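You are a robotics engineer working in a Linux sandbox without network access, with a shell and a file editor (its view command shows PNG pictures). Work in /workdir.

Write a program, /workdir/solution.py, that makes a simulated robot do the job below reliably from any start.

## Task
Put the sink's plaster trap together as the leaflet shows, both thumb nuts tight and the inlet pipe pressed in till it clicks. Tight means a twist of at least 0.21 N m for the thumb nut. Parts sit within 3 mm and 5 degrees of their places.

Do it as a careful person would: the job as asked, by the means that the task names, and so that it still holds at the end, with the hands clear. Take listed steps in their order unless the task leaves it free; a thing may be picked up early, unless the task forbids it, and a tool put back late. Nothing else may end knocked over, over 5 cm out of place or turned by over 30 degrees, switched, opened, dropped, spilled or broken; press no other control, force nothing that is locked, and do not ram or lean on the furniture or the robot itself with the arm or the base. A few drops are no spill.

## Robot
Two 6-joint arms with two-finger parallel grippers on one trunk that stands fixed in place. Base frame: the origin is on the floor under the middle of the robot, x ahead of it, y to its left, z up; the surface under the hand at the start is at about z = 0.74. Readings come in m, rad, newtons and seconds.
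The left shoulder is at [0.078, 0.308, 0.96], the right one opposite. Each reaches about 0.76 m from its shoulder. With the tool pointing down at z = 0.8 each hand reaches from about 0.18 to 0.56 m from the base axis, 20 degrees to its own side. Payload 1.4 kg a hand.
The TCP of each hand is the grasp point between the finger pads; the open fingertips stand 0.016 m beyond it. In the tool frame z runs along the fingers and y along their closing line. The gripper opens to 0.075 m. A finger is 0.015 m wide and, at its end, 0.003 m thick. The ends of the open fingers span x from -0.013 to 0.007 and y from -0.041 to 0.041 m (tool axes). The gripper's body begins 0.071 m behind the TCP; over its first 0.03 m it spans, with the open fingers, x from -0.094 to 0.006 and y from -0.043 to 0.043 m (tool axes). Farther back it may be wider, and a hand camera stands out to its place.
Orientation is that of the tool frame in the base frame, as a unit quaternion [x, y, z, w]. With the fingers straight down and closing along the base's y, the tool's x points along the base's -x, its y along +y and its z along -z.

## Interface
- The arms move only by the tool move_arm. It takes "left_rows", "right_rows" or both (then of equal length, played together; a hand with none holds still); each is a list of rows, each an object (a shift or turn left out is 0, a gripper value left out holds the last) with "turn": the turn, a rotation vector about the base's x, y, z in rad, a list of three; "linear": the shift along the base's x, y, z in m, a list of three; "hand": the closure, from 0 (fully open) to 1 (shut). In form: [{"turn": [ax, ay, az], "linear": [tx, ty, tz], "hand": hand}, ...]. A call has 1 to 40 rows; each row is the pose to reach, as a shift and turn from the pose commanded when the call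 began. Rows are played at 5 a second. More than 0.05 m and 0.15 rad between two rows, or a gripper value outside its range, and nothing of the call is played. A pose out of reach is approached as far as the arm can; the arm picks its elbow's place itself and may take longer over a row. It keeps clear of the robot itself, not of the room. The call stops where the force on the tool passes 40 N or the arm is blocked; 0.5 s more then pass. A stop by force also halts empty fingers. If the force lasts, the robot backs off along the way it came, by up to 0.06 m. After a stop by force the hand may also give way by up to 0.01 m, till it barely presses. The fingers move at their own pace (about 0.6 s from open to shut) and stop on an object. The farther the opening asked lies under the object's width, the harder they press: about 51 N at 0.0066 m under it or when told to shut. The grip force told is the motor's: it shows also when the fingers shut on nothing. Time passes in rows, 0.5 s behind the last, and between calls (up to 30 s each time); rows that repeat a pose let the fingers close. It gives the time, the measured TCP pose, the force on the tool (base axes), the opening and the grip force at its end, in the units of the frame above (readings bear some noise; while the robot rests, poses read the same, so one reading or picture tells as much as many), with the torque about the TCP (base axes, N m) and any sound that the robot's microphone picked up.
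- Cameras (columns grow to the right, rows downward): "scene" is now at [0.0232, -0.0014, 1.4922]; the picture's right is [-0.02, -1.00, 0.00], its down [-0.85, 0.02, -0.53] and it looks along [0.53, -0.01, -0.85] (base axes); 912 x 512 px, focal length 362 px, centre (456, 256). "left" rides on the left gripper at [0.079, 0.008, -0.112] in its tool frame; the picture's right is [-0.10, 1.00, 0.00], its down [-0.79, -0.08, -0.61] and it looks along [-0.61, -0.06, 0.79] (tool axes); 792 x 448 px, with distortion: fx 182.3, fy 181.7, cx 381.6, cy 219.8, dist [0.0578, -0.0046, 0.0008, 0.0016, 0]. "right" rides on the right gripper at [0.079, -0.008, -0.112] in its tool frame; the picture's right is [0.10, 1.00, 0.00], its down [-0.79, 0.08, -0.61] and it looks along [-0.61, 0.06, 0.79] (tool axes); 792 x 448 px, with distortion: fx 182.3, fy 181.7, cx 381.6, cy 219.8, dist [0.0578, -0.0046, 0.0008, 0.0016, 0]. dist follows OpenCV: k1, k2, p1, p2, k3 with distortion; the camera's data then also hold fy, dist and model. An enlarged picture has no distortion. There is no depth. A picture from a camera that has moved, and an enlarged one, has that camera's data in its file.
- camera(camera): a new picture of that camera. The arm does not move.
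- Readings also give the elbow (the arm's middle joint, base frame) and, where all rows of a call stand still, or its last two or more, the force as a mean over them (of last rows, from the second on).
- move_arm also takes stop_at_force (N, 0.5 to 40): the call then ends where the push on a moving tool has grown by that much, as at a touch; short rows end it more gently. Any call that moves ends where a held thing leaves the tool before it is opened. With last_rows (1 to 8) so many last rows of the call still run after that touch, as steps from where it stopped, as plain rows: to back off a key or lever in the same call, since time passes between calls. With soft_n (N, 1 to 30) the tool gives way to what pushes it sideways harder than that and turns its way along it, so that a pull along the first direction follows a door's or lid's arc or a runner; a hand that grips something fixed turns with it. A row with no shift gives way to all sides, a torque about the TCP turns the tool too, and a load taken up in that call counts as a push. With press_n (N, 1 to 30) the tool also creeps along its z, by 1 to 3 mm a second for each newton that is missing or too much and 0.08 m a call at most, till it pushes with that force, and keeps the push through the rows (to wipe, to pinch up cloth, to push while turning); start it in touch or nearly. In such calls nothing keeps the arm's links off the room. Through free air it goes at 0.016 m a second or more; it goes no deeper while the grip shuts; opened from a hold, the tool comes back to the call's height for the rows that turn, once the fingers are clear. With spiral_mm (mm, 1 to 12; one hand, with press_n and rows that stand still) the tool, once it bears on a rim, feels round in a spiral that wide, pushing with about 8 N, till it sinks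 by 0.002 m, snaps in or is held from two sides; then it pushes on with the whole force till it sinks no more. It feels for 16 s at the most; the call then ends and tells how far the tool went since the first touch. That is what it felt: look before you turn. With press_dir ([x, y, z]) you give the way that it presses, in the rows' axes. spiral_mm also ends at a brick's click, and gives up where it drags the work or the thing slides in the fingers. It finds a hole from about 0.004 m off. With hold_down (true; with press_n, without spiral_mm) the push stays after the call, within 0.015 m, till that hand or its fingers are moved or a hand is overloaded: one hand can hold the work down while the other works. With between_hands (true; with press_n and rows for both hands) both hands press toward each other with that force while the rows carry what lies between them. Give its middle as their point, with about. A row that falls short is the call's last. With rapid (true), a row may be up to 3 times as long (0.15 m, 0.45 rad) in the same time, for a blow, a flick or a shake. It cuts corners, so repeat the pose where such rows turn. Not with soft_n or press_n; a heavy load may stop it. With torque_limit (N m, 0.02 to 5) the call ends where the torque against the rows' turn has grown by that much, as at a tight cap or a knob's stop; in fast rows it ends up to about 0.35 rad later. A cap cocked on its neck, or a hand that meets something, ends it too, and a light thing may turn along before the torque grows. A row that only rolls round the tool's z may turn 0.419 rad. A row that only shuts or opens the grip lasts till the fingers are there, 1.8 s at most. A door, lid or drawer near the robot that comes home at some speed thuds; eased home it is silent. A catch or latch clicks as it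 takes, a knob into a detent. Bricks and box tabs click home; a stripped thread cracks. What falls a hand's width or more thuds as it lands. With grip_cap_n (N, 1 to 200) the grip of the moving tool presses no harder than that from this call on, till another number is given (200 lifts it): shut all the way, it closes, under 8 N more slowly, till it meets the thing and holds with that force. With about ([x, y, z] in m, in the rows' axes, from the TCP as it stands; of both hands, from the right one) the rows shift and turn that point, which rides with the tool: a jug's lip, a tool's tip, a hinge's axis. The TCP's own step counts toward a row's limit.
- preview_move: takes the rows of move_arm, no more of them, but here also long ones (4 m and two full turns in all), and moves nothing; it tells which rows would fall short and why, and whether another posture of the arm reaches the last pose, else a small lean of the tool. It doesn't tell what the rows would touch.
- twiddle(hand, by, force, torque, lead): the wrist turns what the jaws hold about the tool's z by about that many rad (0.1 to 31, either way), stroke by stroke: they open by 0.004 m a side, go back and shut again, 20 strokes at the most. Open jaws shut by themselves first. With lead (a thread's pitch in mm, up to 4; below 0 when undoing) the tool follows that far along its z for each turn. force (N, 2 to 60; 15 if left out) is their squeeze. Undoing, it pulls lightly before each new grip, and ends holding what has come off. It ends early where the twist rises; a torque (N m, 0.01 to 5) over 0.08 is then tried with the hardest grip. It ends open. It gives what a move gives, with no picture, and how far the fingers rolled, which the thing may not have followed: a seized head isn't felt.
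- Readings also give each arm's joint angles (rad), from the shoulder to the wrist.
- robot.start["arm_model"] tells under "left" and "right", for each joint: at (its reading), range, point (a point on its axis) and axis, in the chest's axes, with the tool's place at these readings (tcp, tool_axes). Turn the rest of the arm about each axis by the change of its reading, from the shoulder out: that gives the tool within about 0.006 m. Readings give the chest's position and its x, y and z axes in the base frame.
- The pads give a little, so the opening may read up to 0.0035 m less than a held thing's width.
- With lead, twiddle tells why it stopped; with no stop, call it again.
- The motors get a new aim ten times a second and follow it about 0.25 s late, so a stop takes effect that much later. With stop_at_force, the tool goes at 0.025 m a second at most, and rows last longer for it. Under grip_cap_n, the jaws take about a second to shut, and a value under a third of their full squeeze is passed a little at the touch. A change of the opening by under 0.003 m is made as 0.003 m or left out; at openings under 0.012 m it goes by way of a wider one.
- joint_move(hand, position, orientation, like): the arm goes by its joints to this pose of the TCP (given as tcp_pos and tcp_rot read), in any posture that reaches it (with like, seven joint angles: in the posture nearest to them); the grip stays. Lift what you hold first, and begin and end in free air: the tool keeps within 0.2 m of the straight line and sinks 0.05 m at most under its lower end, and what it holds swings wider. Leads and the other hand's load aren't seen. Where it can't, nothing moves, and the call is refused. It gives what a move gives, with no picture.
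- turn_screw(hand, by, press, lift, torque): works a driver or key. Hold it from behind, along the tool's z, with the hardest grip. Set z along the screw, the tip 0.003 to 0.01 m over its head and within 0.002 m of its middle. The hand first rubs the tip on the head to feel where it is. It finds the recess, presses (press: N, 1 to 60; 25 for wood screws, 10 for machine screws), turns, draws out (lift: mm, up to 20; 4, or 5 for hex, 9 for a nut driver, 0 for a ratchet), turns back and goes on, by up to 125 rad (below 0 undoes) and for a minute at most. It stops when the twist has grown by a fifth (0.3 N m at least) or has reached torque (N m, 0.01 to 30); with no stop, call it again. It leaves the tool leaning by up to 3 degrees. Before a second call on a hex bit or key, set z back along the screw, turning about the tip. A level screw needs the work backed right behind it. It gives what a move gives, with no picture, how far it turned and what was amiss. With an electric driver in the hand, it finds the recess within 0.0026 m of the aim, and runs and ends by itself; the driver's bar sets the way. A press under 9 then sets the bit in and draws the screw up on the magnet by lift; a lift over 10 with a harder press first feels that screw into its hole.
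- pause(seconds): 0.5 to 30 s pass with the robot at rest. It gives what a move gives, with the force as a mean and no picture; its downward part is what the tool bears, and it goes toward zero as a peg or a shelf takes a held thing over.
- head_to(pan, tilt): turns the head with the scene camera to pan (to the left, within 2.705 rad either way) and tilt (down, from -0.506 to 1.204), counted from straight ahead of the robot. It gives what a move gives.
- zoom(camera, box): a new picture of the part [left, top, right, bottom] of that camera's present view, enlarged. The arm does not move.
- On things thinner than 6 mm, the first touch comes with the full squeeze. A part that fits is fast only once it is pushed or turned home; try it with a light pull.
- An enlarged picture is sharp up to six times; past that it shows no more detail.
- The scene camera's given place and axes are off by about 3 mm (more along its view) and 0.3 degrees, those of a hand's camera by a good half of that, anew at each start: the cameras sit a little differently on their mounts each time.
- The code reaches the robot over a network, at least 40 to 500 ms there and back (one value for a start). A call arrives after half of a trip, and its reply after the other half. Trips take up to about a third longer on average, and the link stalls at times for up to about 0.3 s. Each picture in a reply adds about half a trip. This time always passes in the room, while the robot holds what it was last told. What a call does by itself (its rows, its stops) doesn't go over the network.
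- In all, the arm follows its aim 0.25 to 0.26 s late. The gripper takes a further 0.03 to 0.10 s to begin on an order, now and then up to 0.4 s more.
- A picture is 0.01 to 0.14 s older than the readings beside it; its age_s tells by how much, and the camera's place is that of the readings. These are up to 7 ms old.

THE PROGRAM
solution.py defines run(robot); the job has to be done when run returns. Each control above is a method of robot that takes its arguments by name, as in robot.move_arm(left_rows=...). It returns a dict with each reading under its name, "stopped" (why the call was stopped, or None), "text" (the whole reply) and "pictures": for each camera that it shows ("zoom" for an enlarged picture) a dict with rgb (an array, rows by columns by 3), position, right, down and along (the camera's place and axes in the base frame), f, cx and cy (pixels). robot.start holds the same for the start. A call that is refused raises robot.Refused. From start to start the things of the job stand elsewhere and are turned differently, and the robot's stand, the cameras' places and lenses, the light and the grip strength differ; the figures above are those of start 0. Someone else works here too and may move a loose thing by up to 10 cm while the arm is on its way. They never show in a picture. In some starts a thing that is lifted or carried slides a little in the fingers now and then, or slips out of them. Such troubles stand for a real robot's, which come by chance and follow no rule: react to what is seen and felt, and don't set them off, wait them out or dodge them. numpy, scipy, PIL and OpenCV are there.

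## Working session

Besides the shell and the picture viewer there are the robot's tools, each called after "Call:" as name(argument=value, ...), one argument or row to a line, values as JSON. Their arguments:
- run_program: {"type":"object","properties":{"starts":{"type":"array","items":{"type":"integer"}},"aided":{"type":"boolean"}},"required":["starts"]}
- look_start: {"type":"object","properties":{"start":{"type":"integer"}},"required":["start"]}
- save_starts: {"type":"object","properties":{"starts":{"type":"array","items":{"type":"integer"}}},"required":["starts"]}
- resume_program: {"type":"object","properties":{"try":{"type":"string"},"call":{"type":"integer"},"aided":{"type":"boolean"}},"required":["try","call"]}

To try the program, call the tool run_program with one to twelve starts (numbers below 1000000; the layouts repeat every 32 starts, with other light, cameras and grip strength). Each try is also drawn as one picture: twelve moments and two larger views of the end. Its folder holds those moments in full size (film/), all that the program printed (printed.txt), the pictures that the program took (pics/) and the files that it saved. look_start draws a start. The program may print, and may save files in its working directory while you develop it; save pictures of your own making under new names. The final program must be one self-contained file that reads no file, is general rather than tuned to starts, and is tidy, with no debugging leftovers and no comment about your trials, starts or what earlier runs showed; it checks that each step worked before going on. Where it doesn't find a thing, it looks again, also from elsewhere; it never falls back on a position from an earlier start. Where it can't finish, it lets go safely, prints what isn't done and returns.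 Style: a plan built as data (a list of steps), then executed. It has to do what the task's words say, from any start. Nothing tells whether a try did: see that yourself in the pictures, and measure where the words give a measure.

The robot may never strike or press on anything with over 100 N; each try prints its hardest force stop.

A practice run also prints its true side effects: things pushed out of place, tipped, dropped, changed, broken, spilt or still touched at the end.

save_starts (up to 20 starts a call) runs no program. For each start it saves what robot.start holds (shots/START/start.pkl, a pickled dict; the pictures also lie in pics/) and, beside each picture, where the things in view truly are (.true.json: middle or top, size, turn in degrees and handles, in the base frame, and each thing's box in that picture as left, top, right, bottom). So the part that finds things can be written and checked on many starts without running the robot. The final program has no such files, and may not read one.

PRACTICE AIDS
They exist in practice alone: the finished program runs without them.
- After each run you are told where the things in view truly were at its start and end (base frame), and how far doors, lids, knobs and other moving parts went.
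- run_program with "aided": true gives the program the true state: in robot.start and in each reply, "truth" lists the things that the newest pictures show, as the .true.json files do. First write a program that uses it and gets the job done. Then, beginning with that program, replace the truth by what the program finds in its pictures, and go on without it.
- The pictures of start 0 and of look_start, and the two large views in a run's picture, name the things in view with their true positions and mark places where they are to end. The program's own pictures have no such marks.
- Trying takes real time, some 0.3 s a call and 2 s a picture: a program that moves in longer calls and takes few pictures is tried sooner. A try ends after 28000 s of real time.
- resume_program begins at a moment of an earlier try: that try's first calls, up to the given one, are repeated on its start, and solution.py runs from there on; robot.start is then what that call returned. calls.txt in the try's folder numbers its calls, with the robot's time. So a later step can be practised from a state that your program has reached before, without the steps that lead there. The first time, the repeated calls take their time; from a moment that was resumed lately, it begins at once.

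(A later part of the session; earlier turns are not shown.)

```bash
cd /workdir; cat src/g_plan.py
```

```text
# ---------------------------------------------------------------- ways to hold the parts

PAD = np.array([-2, 0, 8]) * MM


def hold_at(point, heading, lean):
    """The tool with its pads at a point (mm): pointing down, leaned towards x, then turned about z."""
    return pose(np.array(point) * MM) @ spin(Z, heading * DEG) @ spin(Y, np.pi - lean * DEG) @ pose(-PAD)


@dataclass
class Grasp:
    """Tool poses in the part's frame: where the fingers shut, and where they then hold it."""
    take: np.ndarray
    hold: np.ndarray
    lean: float
    cost: float


def grasp(point, heading, lean, cost=0.0, skew=0):
    return Grasp(hold_at(point, heading + skew, lean), hold_at(point, heading, lean), lean * DEG,
                 cost + min((lean / 50) ** 2, 1) + (skew / 20) ** 2)


@dataclass
class Handling:
    """The grasps of a part, its width in them, its lift off the table and the poses it is set down in."""
    grasps: list
    width: float
    lift: float
    stands: list = field(default_factory=list)

    def opening(self, taking):
        return self.width + (0.02 if taking else 0.009)

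    def each(self, name):
        return np.array([getattr(grasp, name) for grasp in self.grasps])


def weir_handling(colour):
    """By the middle of the top edge, or, from afar, by a corner and askew."""
    top = WEIR_HEIGHTS[colour]
    return Handling([grasp((0, 0, top - 9), 90, lean) for lean in range(-40, 41, 10)]
                    + [grasp((0, -38 * side, top - 9), 90, side * lean, 2, skew) for side, lean, skew
                       in product((-1, 1), (40, 50, 60, 70), range(-45, 46, 5))], 5 * MM, 0.1)


def handlings():
    upright = [np.eye(4)]
    nut = Handling([grasp((0, 0, 11.5), 0, lean) for lean in (-30, -15, 0, 15, 25, 32, 38, 43)],
                   28 * MM, 0.045, upright)
    return {
        **{colour + " weir": weir_handling(colour) for colour in SLOTS},
        "tank": Handling([grasp((0, y, 79), heading, lean) for y, heading, lean
                          in product((-68, 68), (90, 270), range(-50, 51, 10))], 29 * MM, 0.045),
        "lid": Handling([grasp((x, 0, 17), heading, lean, (x / 40) ** 2) for x, heading, lean
                         in product((-12, 2, 18, 33), (0, 180), range(-45, 46, 15))],
                        14.5 * MM, 0.05, turned(np.eye(4), 30)),
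        "basket": Handling([grasp((0, 0, 68), 0, lean) for lean in range(-100, 101, 10)], 48 * MM, 0.07,
                           upright * 4 + turned(lying(basket_shape(), 87 * DEG), 30)),
        "first nut": nut,
        "second nut": nut,
        "pipe": Handling([grasp((0, 0, 52), 0, lean) for lean in range(-100, 101, 10)], 42 * MM, 0.06,
                         upright * 4 + turned(lying(pipe_shape(), 83 * DEG), 30)),
    }


# ---------------------------------------------------------------- obstacles and reach

def shortage(value, least, ample):
    """A cost that grows from 0 to 1 as a value falls from ample to least, and is infinite below."""
    share = np.maximum(ample - value, 0) / (ample - least)
    return np.where(share > 1, np.inf, share ** 2)


def reach_cost(arm, tools, rise):
    """How hard it is for the arm to be at the tool poses and that far above them."""
    costs = []
    for height in (0, rise):
        _, spare, room = arm.reach(shifted(tools, Z * height))
        costs.append(2 * shortage(spare, 3 * MM, 0.035) + 2 * shortage(room, 0.08, 0.35))
    radius = np.linalg.norm(tools[..., :2, 3] - arm.links(PARK)[0, :2, 3], axis=-1)
    return np.maximum(*costs) + shortage(radius, 0.15, 0.22) + 0.3 * radius


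def surface(part, T=None, coarse=False):
    """Points on a part where it is, or at the given poses."""
    step = 2.5 * part.shape.step if coarse else 0.6 * part.shape.step
    return apply(part.pose() if T is None else T, part.shape.cloud(step))


class Terrain:
    """The heights of the things on the table, each widened by a few margins."""

    CELL, CORNER, CELLS = 2 * MM, np.array([-0.1, -0.8]), np.array([560, 800])
    MARGINS = np.array([2, 6, 12, 24]) * MM

    def __init__(self, *clouds):
        points = np.vstack(clouds)
        heights = np.zeros(self.CELLS, np.float32)
        np.maximum.at(heights.ravel(), self.index(points), points[:, 2])
        discs = [cv2.getStructuringElement(cv2.MORPH_ELLIPSE, (size, size))
                 for size in 2 * np.rint(self.MARGINS / self.CELL).astype(int) + 1]
        self.levels = [cv2.dilate(heights, disc).ravel() + np.float32(0.7 * margin)
                       for disc, margin in zip(discs, self.MARGINS)]

    def index(self, points):
        row, column = (np.clip((points[..., k] - self.CORNER[k]) / self.CELL, 0, self.CELLS[k] - 1).astype(np.int32)
                       for k in (0, 1))
        return row * self.CELLS[1] + column

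    def cost(self, poses, points, prices, above_table=-1.0):
        """For a cloud at each of the poses, the price of the widest margin that it keeps (or of none)."""
        kept = []
        for batch in np.array_split(poses.astype(np.float32), len(poses) // 500 + 1):
            p = np.swapaxes(batch[:, :3, :3] @ points.T.astype(np.float32) + batch[:, :3, 3:], 1, 2)
            cells, z = self.index(p), p[..., 2]
            kept.append(sum((z > level[cells]).all(1) for level in self.levels) * (z.min(1) > TABLE + above_table))
        return np.array(prices, float)[np.concatenate(kept)]

    def hand_cost(self, tools, opening):
        opening = round(opening / MM)
        cost = self.cost(tools, finger_points(opening), (np.inf, 1.5, 0.3, 0, 0), 1.5 * MM)
        free = np.isfinite(cost)
        cost[free] += self.cost(tools[free], palm_points(opening), (np.inf, np.inf, 2.5, 0.6, 0), 0.012)
        return cost

    def arm_cost(self, arm, q, opening):
        *frames, tools = arm.links(q)
        cost = self.hand_cost(tools, opening)
        for shape, poses in zip(LINK_SHAPES[1:], frames[1:]):
            free = np.isfinite(cost)
            cost[free] += self.cost(poses[free], shape.cloud(0.036), (np.inf, np.inf, np.inf, 1, 0))
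        return cost

    def grasp_cost(self, arm, tools, opening, rise):
        """The cost of reach and of tight spots for an array of tool poses."""
        cost = reach_cost(arm, tools, rise)
        free = np.isfinite(cost)
        cost[free] += self.arm_cost(arm, arm.reach(tools[free])[0], opening)
        return cost


# ---------------------------------------------------------------- routes

HOP_COST, DRAG_COST, LATER_COST = 3.0, 3.0, 7.0


@dataclass(eq=False)
class Step:
    """A part, its seat in the tank's frame and the skill that fastens it. Heights count from the seat: the
    part comes down from hover, meets its guides at mouth and is well in them at inside. It may be let
    go at any of the drops."""
    name: str
    part: Part
    seat: np.ndarray
    hover: float
    mouth: float
    inside: float
    fasten: str = "lower"
    most_lean: float = 50 * DEG
    drops: tuple = (0.0,)

    def off(self):
        """How far the part, which is on the tank, is beside its seat, above it and turned from it."""
        T = self.part.relative()
        shift = apply(T, self.part.shape.middle) - apply(self.seat, self.part.shape.middle)
        return np.hypot(*shift[:2]), shift[2], self.part.shape.turn_between(self.seat, T)

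    def entered(self):
        if not isinstance(self.part.parent, Part):
            return False
        aside, above, turn = self.off()
        return aside < 4 * MM and above < self.inside and turn < 5 * DEG


@dataclass
class Hop:
    """One carry: the tool's pose on the part when taking it, the part's pose in the hand, and where
    the part goes, on the table or, with a step, in the tank's frame."""
    arm: Arm
    part: Part
    take: np.ndarray
    held: np.ndarray
    goal: np.ndarray
    step: Step = None


def variants(part, poses):
    """The poses with each of the turns that make no difference to the part."""
    count = part.shape.symmetry
    return poses[..., None, :, :] @ spin(Z, np.arange(count) * 2 * np.pi / count)


class Planner:
    """Chooses arms, grasps, resting places and paths."""

    def __init__(self, world):
        self.world, self.arms, self.tank = world, list(world.arms.values()), world.tank
        self.handlings = handlings()

    def terrain(self, but=(), extra=()):
        return Terrain(self.world.clutter + Z * 0.04, *extra, *map(surface, self.world.known(but)))

    def table(self, terrain, part, poses, taking, rise):
        """Costs by arm, pose, grasp and variant of taking the part at, or bringing it to, the poses."""
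        handling = self.handlings[part.name]
        tools = variants(part, poses)[:, None] @ handling.each("take" if taking else "hold")[:, None]
        costs = np.array([terrain.grasp_cost(arm, tools, handling.opening(taking), rise) for arm in self.arms])
        return costs + taking * handling.each("cost")[:, None]

    def take_costs(self, part):
        """By arm, grasp and variant, for the part where it is."""
        return self.table(self.terrain(), part, part.pose()[None], True, self.handlings[part.name].lift)[:, 0]

    def seat_costs(self, step, places):
        """By arm, place of the tank, grasp and variant; also the poses of the variants in the tank's frame."""
        handling, tank = self.handlings[step.part.name], self.tank.pose()
        drops = np.repeat(step.drops, step.part.shape.symmetry)
        seats = shifted(np.tile(variants(step.part, step.seat), (len(step.drops), 1, 1)), drops[:, None] * Z)
        holds, which = np.unique(handling.each("hold").round(9), axis=0, return_inverse=True)
        tools = seats @ holds[:, None]
        own = self.terrain(but=[part for part in self.world.parts if self.tank.name not in part.blocks()
                                or part is step.part])
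        base = own.hand_cost((tank @ tools).reshape(-1, 4, 4), handling.opening(False)).reshape(tools.shape[:2])
        base += drops / 0.02
        base[tilt_of(tools @ spin(Y, np.pi)) > step.most_lean + DEG] = np.inf
        free = np.isfinite(base)
        rise = (step.hover - np.broadcast_to(drops, base.shape)[free])[:, None]
        rolls = (-90, 0, 90) if step.fasten == "screw" else (0,)
        costs = np.full((2, len(places), *base.shape), np.inf)
        for arm, cost in zip(self.arms, costs):
            cost[:, free] = base[free] + np.max(
                [reach_cost(arm, places[:, None] @ tools[free] @ spin(Z, roll * DEG), rise) for roll in rolls], 0)
        return costs[:, :, which.ravel()], seats

    def spots(self, terrain, part):
        """Poses in which the part can be set down clear of everything, and their costs."""
        grid = product(np.arange(0.21, 0.62, 0.025), np.arange(-0.35, 0.36, 0.035), self.handlings[part.name].stands)
        poses = np.array([shifted(T, (x, y, TABLE)) for x, y, T in grid]).reshape(-1, 4, 4)
        cloud = surface(part, np.eye(4), coarse=True)
        cost = terrain.cost(poses, cloud, (np.inf, np.inf, np.inf, 1, 0))
        cost[~self.world.on_top(apply(poses, np.clip(cloud, -0.07, 0.07) * (1, 0.7, 1)), 0.012).all(1)] = np.inf
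        free = np.random.default_rng(0).permutation(np.flatnonzero(np.isfinite(cost)))[:500]
        return poses[free], cost[free]

    def route(self, step, place=None, swept=None):
        """The first hop of the cheapest chain of carries that seats the part. With a place for the tank
        and the points that it sweeps on its way there, the part waits clear of those."""
        part, handling = step.part, self.handlings[step.part.name]
        terrain, take = self.terrain(but=[part]), self.take_costs(part)
        seat, seats = self.seat_costs(step, (self.tank.pose() if place is None else place)[None])
        seat = seat[:, 0]
        if place is None:
            tools = self.tank.pose() @ seats @ handling.each("hold")[:, None]
            for arm, cost in zip(self.arms, seat):
                free = np.isfinite(cost)
                cost[free] += terrain.arm_cost(arm, arm.reach(tools[free])[0], handling.opening(False)) / 2
        chains = [] if swept is not None else [(seat, seats, step)]
        if handling.stands and not step.entered() and (not chains or (take.min(2) + seat.min(2)).min() > HOP_COST):
            spots, spot_costs = self.spots(terrain, part)
            give = self.table(terrain, part, spots, False, handling.lift) + spot_costs[:, None, None]
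            again = give.min(3) + handling.each("cost") + HOP_COST
            to_go = seat.min(2)
            extra = 0 if swept is None else Terrain(swept).cost(
                spots, surface(part, np.eye(4), coarse=True), (np.inf, np.inf, np.inf, 3, 0))
            for _ in range(2 * bool(len(spots))):
                resting = (again + to_go[:, None]).min((0, 2)) + extra
                onward = (give + resting[:, None, None]).swapaxes(1, 2).reshape(*to_go.shape, -1)
                chains.append((onward, variants(part, spots).reshape(-1, 4, 4), None))
                to_go, extra = onward.min(2), 0
        totals = np.array([take.min(2) + costs.min(2) for costs, _, _ in chains])
        if not np.isfinite(totals).any():
            raise Trouble(f"there is no way to bring the {part.name} to its place")
        chain, a, g = np.unravel_index(totals.argmin(), totals.shape)
        (costs, goals, seating), chosen = chains[chain], handling.grasps[g]
        return Hop(self.arms[a], part, variants(part, np.eye(4))[take[a, g].argmin()] @ chosen.take,
                   inv(chosen.hold), goals[costs[a, g].argmin()], seating)

    def step_costs(self, step, places):
        """What a step would cost with the tank at each of the places."""
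        take = np.full((2, 1), HOP_COST) if not step.part.known() else self.take_costs(step.part).min(2)
        if self.handlings[step.part.name].stands:
            take = np.minimum(take, take.min() + HOP_COST + self.handlings[step.part.name].each("cost"))
        return (self.seat_costs(step, places)[0].min(3) + take[:, None]).min((0, 2))

    def drag(self, steps):
        """A hop that brings the tank to where the steps are easiest, the parts in its way and the
        points that it sweeps; or None if it is best left where it is."""
        world, here = self.world, self.tank.pose()
        if self.step_costs(steps[0], here[None])[0] < HOP_COST:
            return None
        grid = product(np.arange(0.28, 0.58, 0.025), np.arange(-0.24, 0.25, 0.03), np.arange(-60, 61, 15) * DEG)
        places = np.array([here] + [on_table(x, y, yaw_of(here) + turn) for x, y, turn in grid])
        cloud = surface(self.tank, np.eye(4), coarse=True)
        places = places[world.on_top(apply(places, cloud[cloud[:, 2] < MM]), 0.012).all(1)
                        | (np.arange(len(places)) == 0)]
        ways = np.array([[between(here, T, share) for share in (0.2, 0.4, 0.6, 0.8, 1)] for T in places])
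        movable = [step.part for step in steps if step.part.known() and step.part.parent is None
                   and self.handlings[step.part.name].stands]
        fixed = self.terrain(but=movable + [part for part in world.parts if self.tank.name in part.blocks()])
        cost = fixed.cost(ways.reshape(-1, 4, 4), cloud, (np.inf, np.inf, 3, 1, 0)).reshape(-1, 5).max(1)
        cost[0] = 0
        places, ways, cost = (a[np.isfinite(cost)] for a in (places, ways, cost))
        pull = self.table(fixed, self.tank, places, False, 0.045)[..., 0] + self.take_costs(self.tank)[:, None, :, 0]
        blocked = np.array([Terrain(surface(part)).cost(ways.reshape(-1, 4, 4), cloud, (1, 1, 1, 0, 0))
                            .reshape(-1, 5).max(1) for part in movable]).reshape(-1, len(places))
        cost += DRAG_COST + pull.min((0, 2)) + HOP_COST * blocked.sum(0)
        cost[0] = 0
        free = np.isfinite(cost)
        cost[free] += self.step_costs(steps[0], places[free])
        free = np.isfinite(cost)
        for step in steps[1:]:
            cost[free] += np.minimum(self.step_costs(step, places[free]), LATER_COST)
        best = cost.argmin()
        if best == 0:
            return None
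        a, g = np.unravel_index(pull[:, best].argmin(), pull[:, best].shape)
        hold = self.handlings["tank"].grasps[g].hold
        return (Hop(self.arms[a], self.tank, hold, inv(hold), places[best]),
                [part for part, hit in zip(movable, blocked[:, best]) if hit],
                np.vstack([surface(self.tank, between(here, places[best], share)) for share in np.linspace(0, 1, 9)]))

    def path(self, arm, goal, opening):
        """Joint angles to pass through to get to the goal with a wide berth."""
        terrain, start = self.terrain(but=[arm.held]), arm.joints()

        def detours(q):
            above, spare, room = arm.reach(np.array([shifted(arm.links(q)[3], Z * up) for up in (0.05, 0.12)]))
            raised = list(above[(spare > 3 * MM) & (room > 0.03)])
            return [[]] + [[via] for via in raised] + [
                before + [tucked(q)] for before in [[]] + [[via] for via in raised]]

        def leg_cost(a, b):
            length = gap(forward(arm.side, a), forward(arm.side, b))[0] + 0.15 * np.abs(b - a).max()
            q = np.linspace(a, b, int(length / 0.012) + 2)
            tools, width = arm.links(q)[3], round(opening / MM)
            clouds = [finger_points(width)] + ([surface(arm.held, arm.held.relative(), True)] if arm.held else [])
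            tight = terrain.arm_cost(arm, q, opening) + sum(
                terrain.cost(tools, cloud, (np.inf, 8, 3, 0.5, 0), 0.01) for cloud in clouds)
            return length * (1 + 4 * np.minimum(tight, 1000).mean()) + 0.05, np.isfinite(tight[1:]).all()

        best, legs = (np.inf, None), {}
        for out, back in product(detours(start), detours(goal)):
            points = [start, *out, *back[::-1], goal]
                key = a.tobytes() + b.tobytes()
                legs[key] = legs.get(key) or leg_cost(a, b)
            costs, free = zip(*(legs[a.tobytes() + b.tobytes()] for a, b in zip(points, points[1:])))
            if all(free) and sum(costs) < best[0]:
                best = sum(costs), points[1:]
        if best[1] is None:
            raise Trouble(f"the {arm.side} arm finds no free way")
        return best[1]


def assembly(world):
    """The plan: the steps of the leaflet, in its order."""
    def at(x=0, y=0, z=0):
        return pose(np.array([x, y, z]) * MM)

    lid_top = RIM + LID_THICKNESS
    return [
        *(Step(f"slide the {weir.name} into its slots", weir, at(x=slot, z=FLOOR), 0.105, 0.08, 0.07,
               most_lean=70 * DEG, drops=(0, 0.015, 0.03, 0.045)) for weir, slot in zip(world.weirs, SLOTS.values())),
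        Step("stand the basket in its ring", world.basket, at(x=INLET_X, z=FLOOR), 0.105, 0.0094, 0.003),
        Step("put the lid on", world.lid, at(z=RIM), 0.045, 0.02, 0.01),
        *(Step(f"tighten the {nut.name}", nut, at(y=y, z=lid_top), 0.045, 0.016, 0.009, "screw", 0)
          for nut, y in zip(world.nuts, (-STUD_Y, STUD_Y))),
        Step("press the inlet pipe in", world.pipe, at(x=INLET_X, z=RIM + COLLAR_TOP - 40), 0.065, 0.04, 0.035,
             "press", 20 * DEG),
    ]
```

```bash
cd /workdir; cat src/h_job.py; cat dev/hooks.py dev/head.py
```

```text
# ---------------------------------------------------------------- skills

THREAD_START, PITCH = 6 * MM, 1 * MM
SNUG, TIGHT = 0.18, 0.37


class Fitter:
    """Carries out steps: looks, plans one hop, makes it, and looks again."""

    def __init__(self, robot):
        self.world = World(robot)
        self.planner, self.tank = Planner(self.world), self.world.tank
        self.surveyed, self.fastened = set(), set()

    # ---- moving and looking

    def begin(self):
        for arm in self.world.arms.values():
            arm.go([tucked(arm.joints()), PARK])
        self.world.turn_head(0.0, 1.0)

    def travel(self, arm, goal, opening=None):
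        arm.go(self.planner.path(arm, goal, opening or arm.opening), opening=opening)

    def rise(self, arm, height):
        """Draw the hand straight up, as far as it reaches."""
        tools = np.array([shifted(arm.target(), Z * up) for up in np.linspace(0, height, 11)])
        _, spare, room = arm.reach(tools)
        within = np.cumprod((spare > 2 * MM) & (room > 0.02))[1:].sum()
        if within:
            arm.slide(tools[within], free=False)

    def hover(self, arm, point, distances, roll=0.0):
        """Bring the hand to where its camera looks at a point."""
        tools = np.array([pose(point) @ hold_at((0, 0, 0), heading, lean) @ pose(-Z * back)
                          for heading, lean, back in product(range(0, 360, 15), range(0, 61, 10), distances)])
        cost = self.planner.terrain().grasp_cost(arm, shifted(tools, -Z * 0.04), 0.04, 0.04)
        q = arm.reach(tools)[0]
        cost += 10 * np.linalg.norm(tools[:, :3, 3] - point, axis=1) + 3 * np.abs(q[:, 5] - roll)
        if not np.isfinite(cost).any():
            raise Trouble(f"the {arm.side} hand finds no place to look from")
        self.travel(arm, q[cost.argmin()], 0.04)

    def survey(self, arm):
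        """Two looks at the tank from well above it, which show how the arm's joints are set."""
        for roll in (-0.6, 0.6):
            self.hover(arm, self.tank.middle(), (0.14, 0.18, 0.22), roll)
            if not self.world.look(arm.side, [self.world.face(self.tank)], margin=0.04):
                raise Trouble(f"the {arm.side} hand's camera does not show the tank")
        self.surveyed.add(arm.side)

    def hunt(self, part):
        """Look for a part from elsewhere: with the hands' cameras, over one patch of the table after another."""
        for arm, y in zip(self.world.arms.values(), (0.17, -0.2)):
            if arm.side not in self.surveyed:
                self.survey(arm)
            for x in (0.33, 0.5, 0.65):
                self.hover(arm, np.array([x, y, TABLE]), (0.22, 0.26, 0.3))
                patch = np.array([(x - 0.14, y - 0.22), (x + 0.14, y + 0.22)])
                view = self.world.picture(arm.side, np.array(list(product(*patch.T, [TABLE]))))
                self.world.find(self.world.search(view, patch), part)
                if part.known():
                    return self.travel(arm, PARK)
            self.travel(arm, PARK)
        raise Trouble(f"the {part.name} is nowhere to be seen")

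    def sight(self, arm, parts, margin=0.012):
        """Measure parts with the hand's camera; the first of them must show."""
        if parts[0] not in self.world.look(arm.side, parts, margin=margin):
            raise Trouble(f"the {parts[0].name} is not where it was")

    def guides(self):
        """The parts that show where the seats are."""
        return list(dict.fromkeys([self.world.face(self.tank), self.tank]))

    # ---- carrying

    def grips(self, arm, part):
        return abs(arm.opening + MM - self.planner.handlings[part.name].width) < 3.5 * MM

    def check_grip(self, arm):
        if not self.grips(arm, arm.held):
            part, arm.held = arm.held, None
            part.lose()
            raise Trouble(f"the {part.name} is not in the fingers")

    def take(self, hop):
        arm, part, handling = hop.arm, hop.part, self.planner.handlings[hop.part.name]
        if arm.side not in self.surveyed:
            self.survey(arm)

        def grip_pose(height):
            return shifted(part.pose() @ hop.take, Z * height)

        self.travel(arm, arm.solve(grip_pose(0.045)), handling.opening(True))
        self.sight(arm, [self.world.face(part)], 0.025)
        arm.slide(grip_pose(0.02))
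        self.sight(arm, [self.world.face(part)])
        arm.slide(grip_pose(0), free=False)
        if gap(arm.pose(), grip_pose(0))[0] > 7 * MM:
            raise Trouble(f"the fingers do not get round the {part.name}")
        taken = inv(arm.pose()) @ part.pose()
        arm.grip(0)
        if not self.grips(arm, part):
            raise Trouble(f"the fingers miss the {part.name}")
        arm.held = part
        part.put(arm.pose() @ shifted(hop.held, (apply(taken @ hop.take, PAD) - PAD) * (1, 0, 1)),
                 gripped(2, 3), arm, PAD)

    def lift(self, arm, height):
        self.rise(arm, height)
        self.check_grip(arm)
        self.sight(arm, [arm.held])

    def release(self, arm, T, deviations, parent=None):
        """Open the fingers and note that the part is left at T."""
        part, arm.held = arm.held, None
        arm.grip(self.planner.handlings[part.name].opening(False))
        part.put(T, deviations, parent)

    def set_down(self, arm, goal):
        part, lift = arm.held, self.planner.handlings[arm.held.name].lift

        def tool_at(height):
            return shifted(goal, Z * height) @ inv(part.relative())

        self.travel(arm, arm.solve(tool_at(lift)))
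        self.check_grip(arm)
        self.world.look(arm.side, [part])
        arm.slide(tool_at(-2 * MM), 0.008, free=False)
        self.release(arm, goal, loose(3, 3))
        self.rise(arm, lift)

    def drag(self, arm, goal):
        self.rise(arm, 3 * MM)
        arm.slide(shifted(goal, Z * 3 * MM) @ inv(self.tank.relative()), 0.01, free=False)
        arm.slide(goal @ inv(self.tank.relative()), free=False)
        self.release(arm, goal, loose(6, 4))
        self.rise(arm, 0.045)

    # ---- fitting

    def height(self, step):
        """How far the step's part is above its seat."""
        return (inv(self.tank.pose()) @ step.part.pose())[2, 3] - step.seat[2, 3]

    def tool_over(self, hop, height, turn=0.0):
        """The tool's pose with the held part at a height above its seat, turned clockwise by some degrees."""
        goal = shifted(hop.goal, Z * (height + hop.step.seat[2, 3] - hop.goal[2, 3]))
        return self.tank.pose() @ goal @ spin(Z, -turn * DEG) @ inv(hop.part.relative())

    def enter(self, hop):
        """Bring the held part into the mouth of its seat; a nut is turned on by half a turn."""
        arm, part, step = hop.arm, hop.part, hop.step
        turn = -90 * (step.fasten == "screw")
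        self.travel(arm, arm.solve(self.tool_over(hop, step.hover, turn)))
        self.check_grip(arm)
        self.sight(arm, [part] + self.guides())
        for attempt in range(4):
            arm.slide(self.tool_over(hop, step.mouth + 7 * MM, turn), free=False)
            self.sight(arm, [part] + self.guides())
            self.world.look("scene", [part] + self.guides())
            heights = step.mouth + np.r_[np.linspace(6, -6, 12), np.linspace(-6, -14, 8)] * MM
            arm.shake([self.tool_over(hop, max(height, -4 * MM), turn) for height in heights], 0.6 + 0.2 * attempt)
            if turn:
                arm.bear([self.tool_over(hop, THREAD_START, turn * (1 - 2 * share)) for share in eased(15)],
                         3, part.middle())
            self.check_grip(arm)
            if self.height(step) < step.inside:
                return
            self.rise(arm, 0.025)
        raise Trouble(f"the {part.name} does not go in")

    def lower(self, hop):
        arm, step, drop = hop.arm, hop.step, hop.goal[2, 3] - hop.step.seat[2, 3]
        arm.slide(self.tool_over(hop, drop - 2 * MM), 0.008, free=False)
        left = max(self.height(step) - drop, 0)
        self.release(arm, self.tank.pose() @ shifted(hop.goal, Z * (left - drop)),
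                     spread((1.5, 1.5, 2 + drop / MM / 4), 2), self.tank)
        self.rise(arm, step.hover - drop - 0.03)

    def stroke(self, arm, nut, half, force, limit):
        """Roll the open fingers back round a nut, grip it and turn it on till the twist passes a limit,
        bearing down on it so that the tank stays put. Returns the last twist."""
        def tool(roll):
            top = apply(nut.pose(), Z * NUT_HEIGHT * MM)
            out = top - arm.links(PARK)[0, :3, 3]
            return hold_at(top / MM, np.arctan2(out[1], out[0]) / DEG - roll, 0)

        def rolls(start, end, pace):
            return [tool(start + (end - start) * share) for share in eased(abs(end - start) / pace)]

        arm.bear(rolls(arm.roll(), -half, 15), 0, nut.middle())
        self.tank.put(self.tank.pose(), loose(1.5, 4), pivot=nut.middle())
        self.world.belief.doubt(nut.name, spread((0, 0, 0.7), 0))
        self.sight(arm, [self.world.lid, nut])
        arm.slide(tool(-half), free=False)
        arm.grip(0)
        if not self.grips(arm, nut):
            raise Trouble(f"the fingers miss the {nut.name}")
        point = between(nut.pose(), self.tank.pose(), 0.25)[:3, 3]
        arm.bear([tool(-half)] * 4, np.linspace(0.25, 1, 4) * force, point)
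        for roll in np.linspace(-half, half, 5)[1:]:
            twist = arm.roll_torque(arm.bear(rolls(roll - half / 2, roll, 12), force, point))
            if twist > limit:
                break
        nut.local[2, 3] = max(nut.local[2, 3] - (roll + half) / 360 * PITCH, (RIM + LID_THICKNESS) * MM)
        arm.bear([arm.pose()] * 3, np.linspace(0.6, 0, 3) * force, point)
        arm.grip(0.044)
        return twist

    def screw(self, hop):
        arm, nut, step = hop.arm, hop.part, hop.step
        self.release(arm, self.tank.pose() @ shifted(hop.goal, Z * self.height(step)),
                     spread((0.3, 0.3, 1), 0.3), self.tank)
        twist = 0.0
        for _ in range(30):
            if twist < SNUG:
                twist = self.stroke(arm, nut, 90, 10 if self.height(step) < 4 * MM else 4, SNUG)
            elif (twist := self.stroke(arm, nut, 30, 24, TIGHT)) > TIGHT:
                return self.rise(arm, 0.03)
        raise Trouble(f"the {nut.name} does not get tight")

    def press(self, hop):
        raise Trouble("no press yet")

    # ---- one step

    def make(self, hop):
        arm, step = hop.arm, hop.step
        entered, on_tank = step and step.entered(), hop.part.parent is self.tank
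        self.take(hop)
        if hop.part is self.tank:
            return self.drag(arm, hop.goal)
        if entered:
            hop.goal = hop.goal @ spin(Z, yaw_of(inv(self.tank.pose() @ hop.goal) @ hop.part.pose()))
        else:
            self.lift(arm, 0.105 if on_tank else self.planner.handlings[hop.part.name].lift)
            if not step:
                return self.set_down(arm, hop.goal)
            self.enter(hop)
        getattr(self, step.fasten)(hop)
        self.fastened.add(step)
        self.world.look(arm.side, self.guides() + [hop.part])

    def next_hop(self, steps):
        drag = self.planner.drag(steps)
        if drag is None:
            return self.planner.route(steps[0])
        hop, blockers, swept = drag
        if not blockers:
            return hop
        return self.planner.route(next(step for step in steps if step.part is blockers[0]), hop.goal, swept)

    def done(self, step):
        """Whether the step's part has been fastened and a close picture shows it on its seat."""
        part = step.part
        if part.parent is not self.tank or step not in self.fastened:
            return False
        view = self.world.picture("scene", surface(self.tank, coarse=True), 0.03)
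        self.world.measure(view, self.guides()[0])
        if self.world.measure(view, part) is False:
            part.lose()
            return False
        aside, above, turn = step.off()
        return np.hypot(aside, above) < 3 * MM and turn < 5 * DEG

    def recover(self, origin):
        """Put back what a hand holds, and park the arms."""
        for arm in self.world.arms.values():
            if arm.held is self.tank or (arm.held and origin is None):
                self.release(arm, arm.held.pose(), loose(6, 4), None if arm.held is self.tank else self.tank)
            elif arm.held:
                self.rise(arm, 0.1)
                self.set_down(arm, origin)
            if np.abs(arm.joints() - PARK).max() > 0.1:
                arm.grip(min(arm.opening + 0.012, FULL_OPENING))
                self.rise(arm, 0.05)
                self.travel(arm, PARK)

    def carry_out(self, steps):
        """Do the first of the steps; the later ones have a say in where the tank stands."""
        step, troubles, hops = steps[0], 0, 0
        while not self.done(step):
            origin, hops = None, hops + 1
            try:
                self.world.take_stock()
                for part in (self.tank, step.part):
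                    if not part.known():
                        self.hunt(part)
                hop = self.next_hop(steps)
                origin = hop.part.pose() if hop.part.parent is None else None
                self.make(hop)
                self.travel(hop.arm, PARK)
            except Trouble as trouble:
                print(f"{step.name}: {trouble}")
                self.recover(origin)
                troubles += 1
            if troubles > 5 or hops > 14:
                raise Trouble("too many tries")


def run(robot):
    fitter = Fitter(robot)
    steps = assembly(fitter.world)
    try:
        fitter.begin()
        while steps:
            fitter.carry_out(steps)
            print("Done:", steps.pop(0).name)
    except (Trouble, robot.Refused) as trouble:
        print(f"Stopped ({trouble}). Not done:", "; ".join(step.name for step in steps))
"""Development logging and overlays, patched onto trap.py."""
import sys,time,pickle,os,numpy as np,cv2,trap
from trap import *
from PIL import Image
np.set_printoptions(precision=1,suppress=True,linewidth=170)
KEEP={'dir':None,'depth':0}
def short(T): return '(%.1f %.1f %.1f y%.1f t%.1f)'%(*(T[:3,3]*1000),yaw_of(T)/DEG,tilt_of(T)/DEG)
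def say(*a): print('  '*KEEP['depth']+' '.join(map(str,a)))
def overlay(view,items,path):
    im=np.clip(view.rgb,0,255).astype(np.uint8).copy()
    for pixels,col in items:
        for u in pixels:
            if abs(u).max()<3000: cv2.circle(im,(int(u[0]*16),int(u[1]*16)),14,col,-1,cv2.LINE_AA,4)
    Image.fromarray(im).save(path,quality=88)
def show(h,tank):
    if h is None: return 'NONE'
    t=h.part.pose()@h.take;g=(h.goal if h.step is None else tank.pose()@h.goal);gt=g@inv(h.held)
    return '%s %s take%s q%s spare %.0f -> %s %s q%s spare %.0f'%(h.arm.side,h.part.name,short(t@spin(Y,np.pi)),h.arm.reach(t)[0]/DEG//1,h.arm.reach(t)[1]*1000,'seat' if h.step else 'spot',short(g),h.arm.reach(gt)[0]/DEG//1,h.arm.reach(gt)[1]*1000)
def wrap(cls,name,before=None,after=None):
    if not hasattr(cls,name): return
    f=getattr(cls,name)
    def g(self,*a,**k):
        if before: say(before(self,*a,**k));KEEP['depth']+=1
        try: r=f(self,*a,**k)
        except Trouble as e:
            if not getattr(e,'told',0): say('TROUBLE',name,e);e.told=1
            raise
        finally: KEEP['depth']-=bool(before)
        if after:
            m=after(self,r,*a,**k)
            if m: say(m)
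        return r
    setattr(cls,name,g)
def armstate(a,r,what):
    n=getattr(a.world.robot,'n',0);s='%s #%d %s at %s err %s'%(what,n,a.side[0],a.pose()[:3,3]*1000,(a.pose()-a.target())[:3,3]*1000)
    if r: s+=' F %s w %.1f'%(np.array(r[a.side+'_wrist_force']),a.opening*1000)+(' STOP '+r['stopped'] if r['stopped'] else '')
    if r and r.get('heard'): s+=' sound '+str(r['heard'])
    w=a.world
    if a.held and a.held is not w.tank and w.tank.local is not None and a.held.local is not None:
        T=inv(w.tank.pose())@a.held.pose()
        if np.abs(T[:2,3]).max()<.1: s+=' in tank '+short(T)
    return s
def install(save=None):
    KEEP['dir']=save
    fit0=World.fit;pic0=World.picture
    def picture(self,*a,**k):
        v=pic0(self,*a,**k);v.n=getattr(self.robot,'n',0);v.items=[];return v
    def fit(self,view,part):
        pred=self.prediction(view,part)[0]();f=fit0(self,view,part)
        if f is None: say('. #%d %s %s: none'%(getattr(view,'n',0),view.camera,part.name));return f
        if KEEP['dir'] and hasattr(view,'n'):
            solids=[c.cell_contents for c in self.hider(view,[part]).__closure__][0]
            names={id(p.shape):p.name for p in self.parts}
            pickle.dump(dict(n=view.n,part=part.name,camera=view.camera,pred=pred,C=f.C,support=f.support,cov=1.5*self.belief.uncertainty(*self.prediction(view,part))+np.diag(spread(.3,.15)**2),cam=self.camera_pose(view.camera,view.reported),solids=[(names.get(id(sh)) or (sh.boxes,sh.tubes),T) for sh,T in solids]),open(KEEP['dir']+'/fits.pkl','ab'))
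        m=part.shape.middle;d=(apply(f.C,m)-apply(pred,m))@self.camera_pose(view.camera,view.reported)[:3,:3].T
        say('. #%d %s %s: sup %.2f shown %.2f d %s r %.1f'%(getattr(view,'n',0),view.camera,part.name,f.support,f.shown,d*1000,part.shape.turn_between(pred,f.C)/DEG))
        if KEEP['dir'] and hasattr(view,'items'):
            view.items=[i for i in view.items if i[2] is not part]+[(edge_model(view,part.shape,f.C,self.hider(view,[part]))[0],(255,0,255) if f.support>SEEN else (255,0,0),part)]
            overlay(view,[i[:2] for i in view.items],'%s/o%04d.jpg'%(KEEP['dir'],view.n))
        return f
    World.fit=fit;World.picture=picture
    for name in('go','slide','shake','grip','bear'): wrap(Arm,name,after=lambda s,r,*a,name=name,**k:armstate(s,r,name))
    if not hasattr(trap,'Fitter'): return
    for name in('take','lift','seat','set_down','drag','release','survey','enter','lower','stroke','screw','press','recover','inspect','hold_tank','start_thread','hunt','done'): wrap(Fitter,name,before=lambda s,*a,name=name,**k:name.upper())
    wrap(Fitter,'make',before=lambda s,h:'HOP '+show(h,s.tank))
    wrap(Arm,'roll_torque',after=lambda s,r,reply:'> %.0f:%.2f'%(s.roll(),r))
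    wrap(Fitter,'done',after=lambda s,r,step:step.part.parent is s.tank and 'off %s %s %s'%(step.part.name,np.array(step.off())/(MM,MM,DEG),r))
    wrap(Fitter,'survey',after=lambda s,r,a:'offsets %s base %s'%(a.offsets()/DEG,a.belief['base']/spread(1,1)))
    wrap(World,'take_stock',before=lambda s,*a:'STOCK',after=lambda s,r,*a:'known '+' '.join(p.name+short(p.pose()) for p in s.known())+' clutter %d'%len(s.clutter))
def checkpoint(f,extra=None):
    r=f.world.robot;f.world.robot=None;pickle.dump((f,extra),open('ck_%d.pkl'%r.n,'wb'));f.world.robot=r;say('CHECKPOINT',r.n)
def restore(run,n,robot):
    f,extra=pickle.load(open('/workdir/runs/%s/ck_%d.pkl'%(run,n),'rb'));f.world.robot=robot;robot.n=n;f.planner=Planner(f.world)
    if not hasattr(f,'fastened'): f.fastened=set()
    class Stub: start=pickle.load(open('/workdir/shots/0/start.pkl','rb'))
    for p,q in zip(f.world.parts,World(Stub).parts): p.shape,p.rests=q.shape,(q.rests if len(q.rests) else p.rests)
    return f,extra
def fits(run,folder=None):
    """The dumped fits of a run, each with its view() and hidden()."""
    import rec
    class Stub: start=pickle.load(open('/workdir/shots/0/start.pkl','rb'))
    shapes={p.name:p.shape for p in World(Stub).parts};L=rec.load('/workdir/runs/'+run)
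    first=len(open('/workdir/runs/'+run+'/calls.txt').readlines())-(len(L)-1);out=[];f=open((folder or '/workdir/runs/'+run+'/ov')+'/fits.pkl','rb')
    while True:
        try: d=pickle.load(f)
        except EOFError: return out
        def solid(x):
            if isinstance(x,str): return shapes[x]
            s=Shape();s.boxes,s.tubes=x;return s
        d['shape']=shapes[d['part']]
        d['view']=lambda d=d:View(d['camera'],list(rec.filled(L[d['n']-first][2])['pictures'].values())[0])
        d['hidden']=lambda points,d=d:np.any([solid(x).hides(apply(T,points),T[:3,3]) for x,T in d['solids']],0)
        out.append(d)
def truth(w,*names):
    r=w.call('camera',camera='scene');T=r.get('truth') or [];T=T if isinstance(T,list) else T.get('things',[])
    tank=[t for t in T if t['name']=='trap tank']
    if not tank: return say('truth: no tank')
    B=on_table(*tank[0]['centre'][:2],tank[0]['yaw']*DEG)@pose((-.0135,0,0))
    say('TRUTH tank',tank[0]['centre'],tank[0]['yaw'],tank[0]['tilt'],'|',' '.join('%s %s y%s t%s'%(t['name'],apply(inv(B),t['centre'])*1000,t['yaw'],t['tilt']) for t in T if any(n in t['name'] for n in names) and np.abs(apply(inv(B),t['centre'])[:2]).max()<.1))
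def harness(robot,resume=None,skip=(),checks=True):
    """Runs the real job with logging; resume=(run,n) goes on from a checkpoint."""
    import rec,traceback
    out=sys.stdout;sys.stdout=open('log.txt','w',buffering=1);os.mkdir('ov');install('ov');robot=rec.Recorder(robot)
    stock=World.take_stock;box={}
    def take_stock(w):
        if checks and w.table is not None and not box.pop('fresh',0): checkpoint(box['f'],box['steps'])
        stock(w)
    World.take_stock=take_stock
    try:
        if resume:
            f,steps=restore(*resume,robot);box['fresh']=1;new=assembly(f.world)
            if isinstance(steps,list):
                f.fastened={s for s in new if s.name in [x.name for x in f.fastened]};steps=[s for s in new if s.name in [x.name for x in steps]]
            else: steps=[s for s in new if s.part.parent is not f.tank]
        else: f=Fitter(robot);steps=assembly(f.world);f.begin()
        steps[:]=[s for s in steps if s.part.name not in skip];box.update(f=f,steps=steps)
        while steps: f.carry_out(steps);print('DONE',steps.pop(0).name,'#%d'%robot.n,'t %.0f'%robot.last.get('t',0))
    except Exception: traceback.print_exc(limit=-3,file=sys.stdout)
import os;os.environ['OMP_NUM_THREADS']='1'
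import sys; sys.path.insert(0,'/workdir/dev')
from trap import *
import rec,hooks,time,traceback
```

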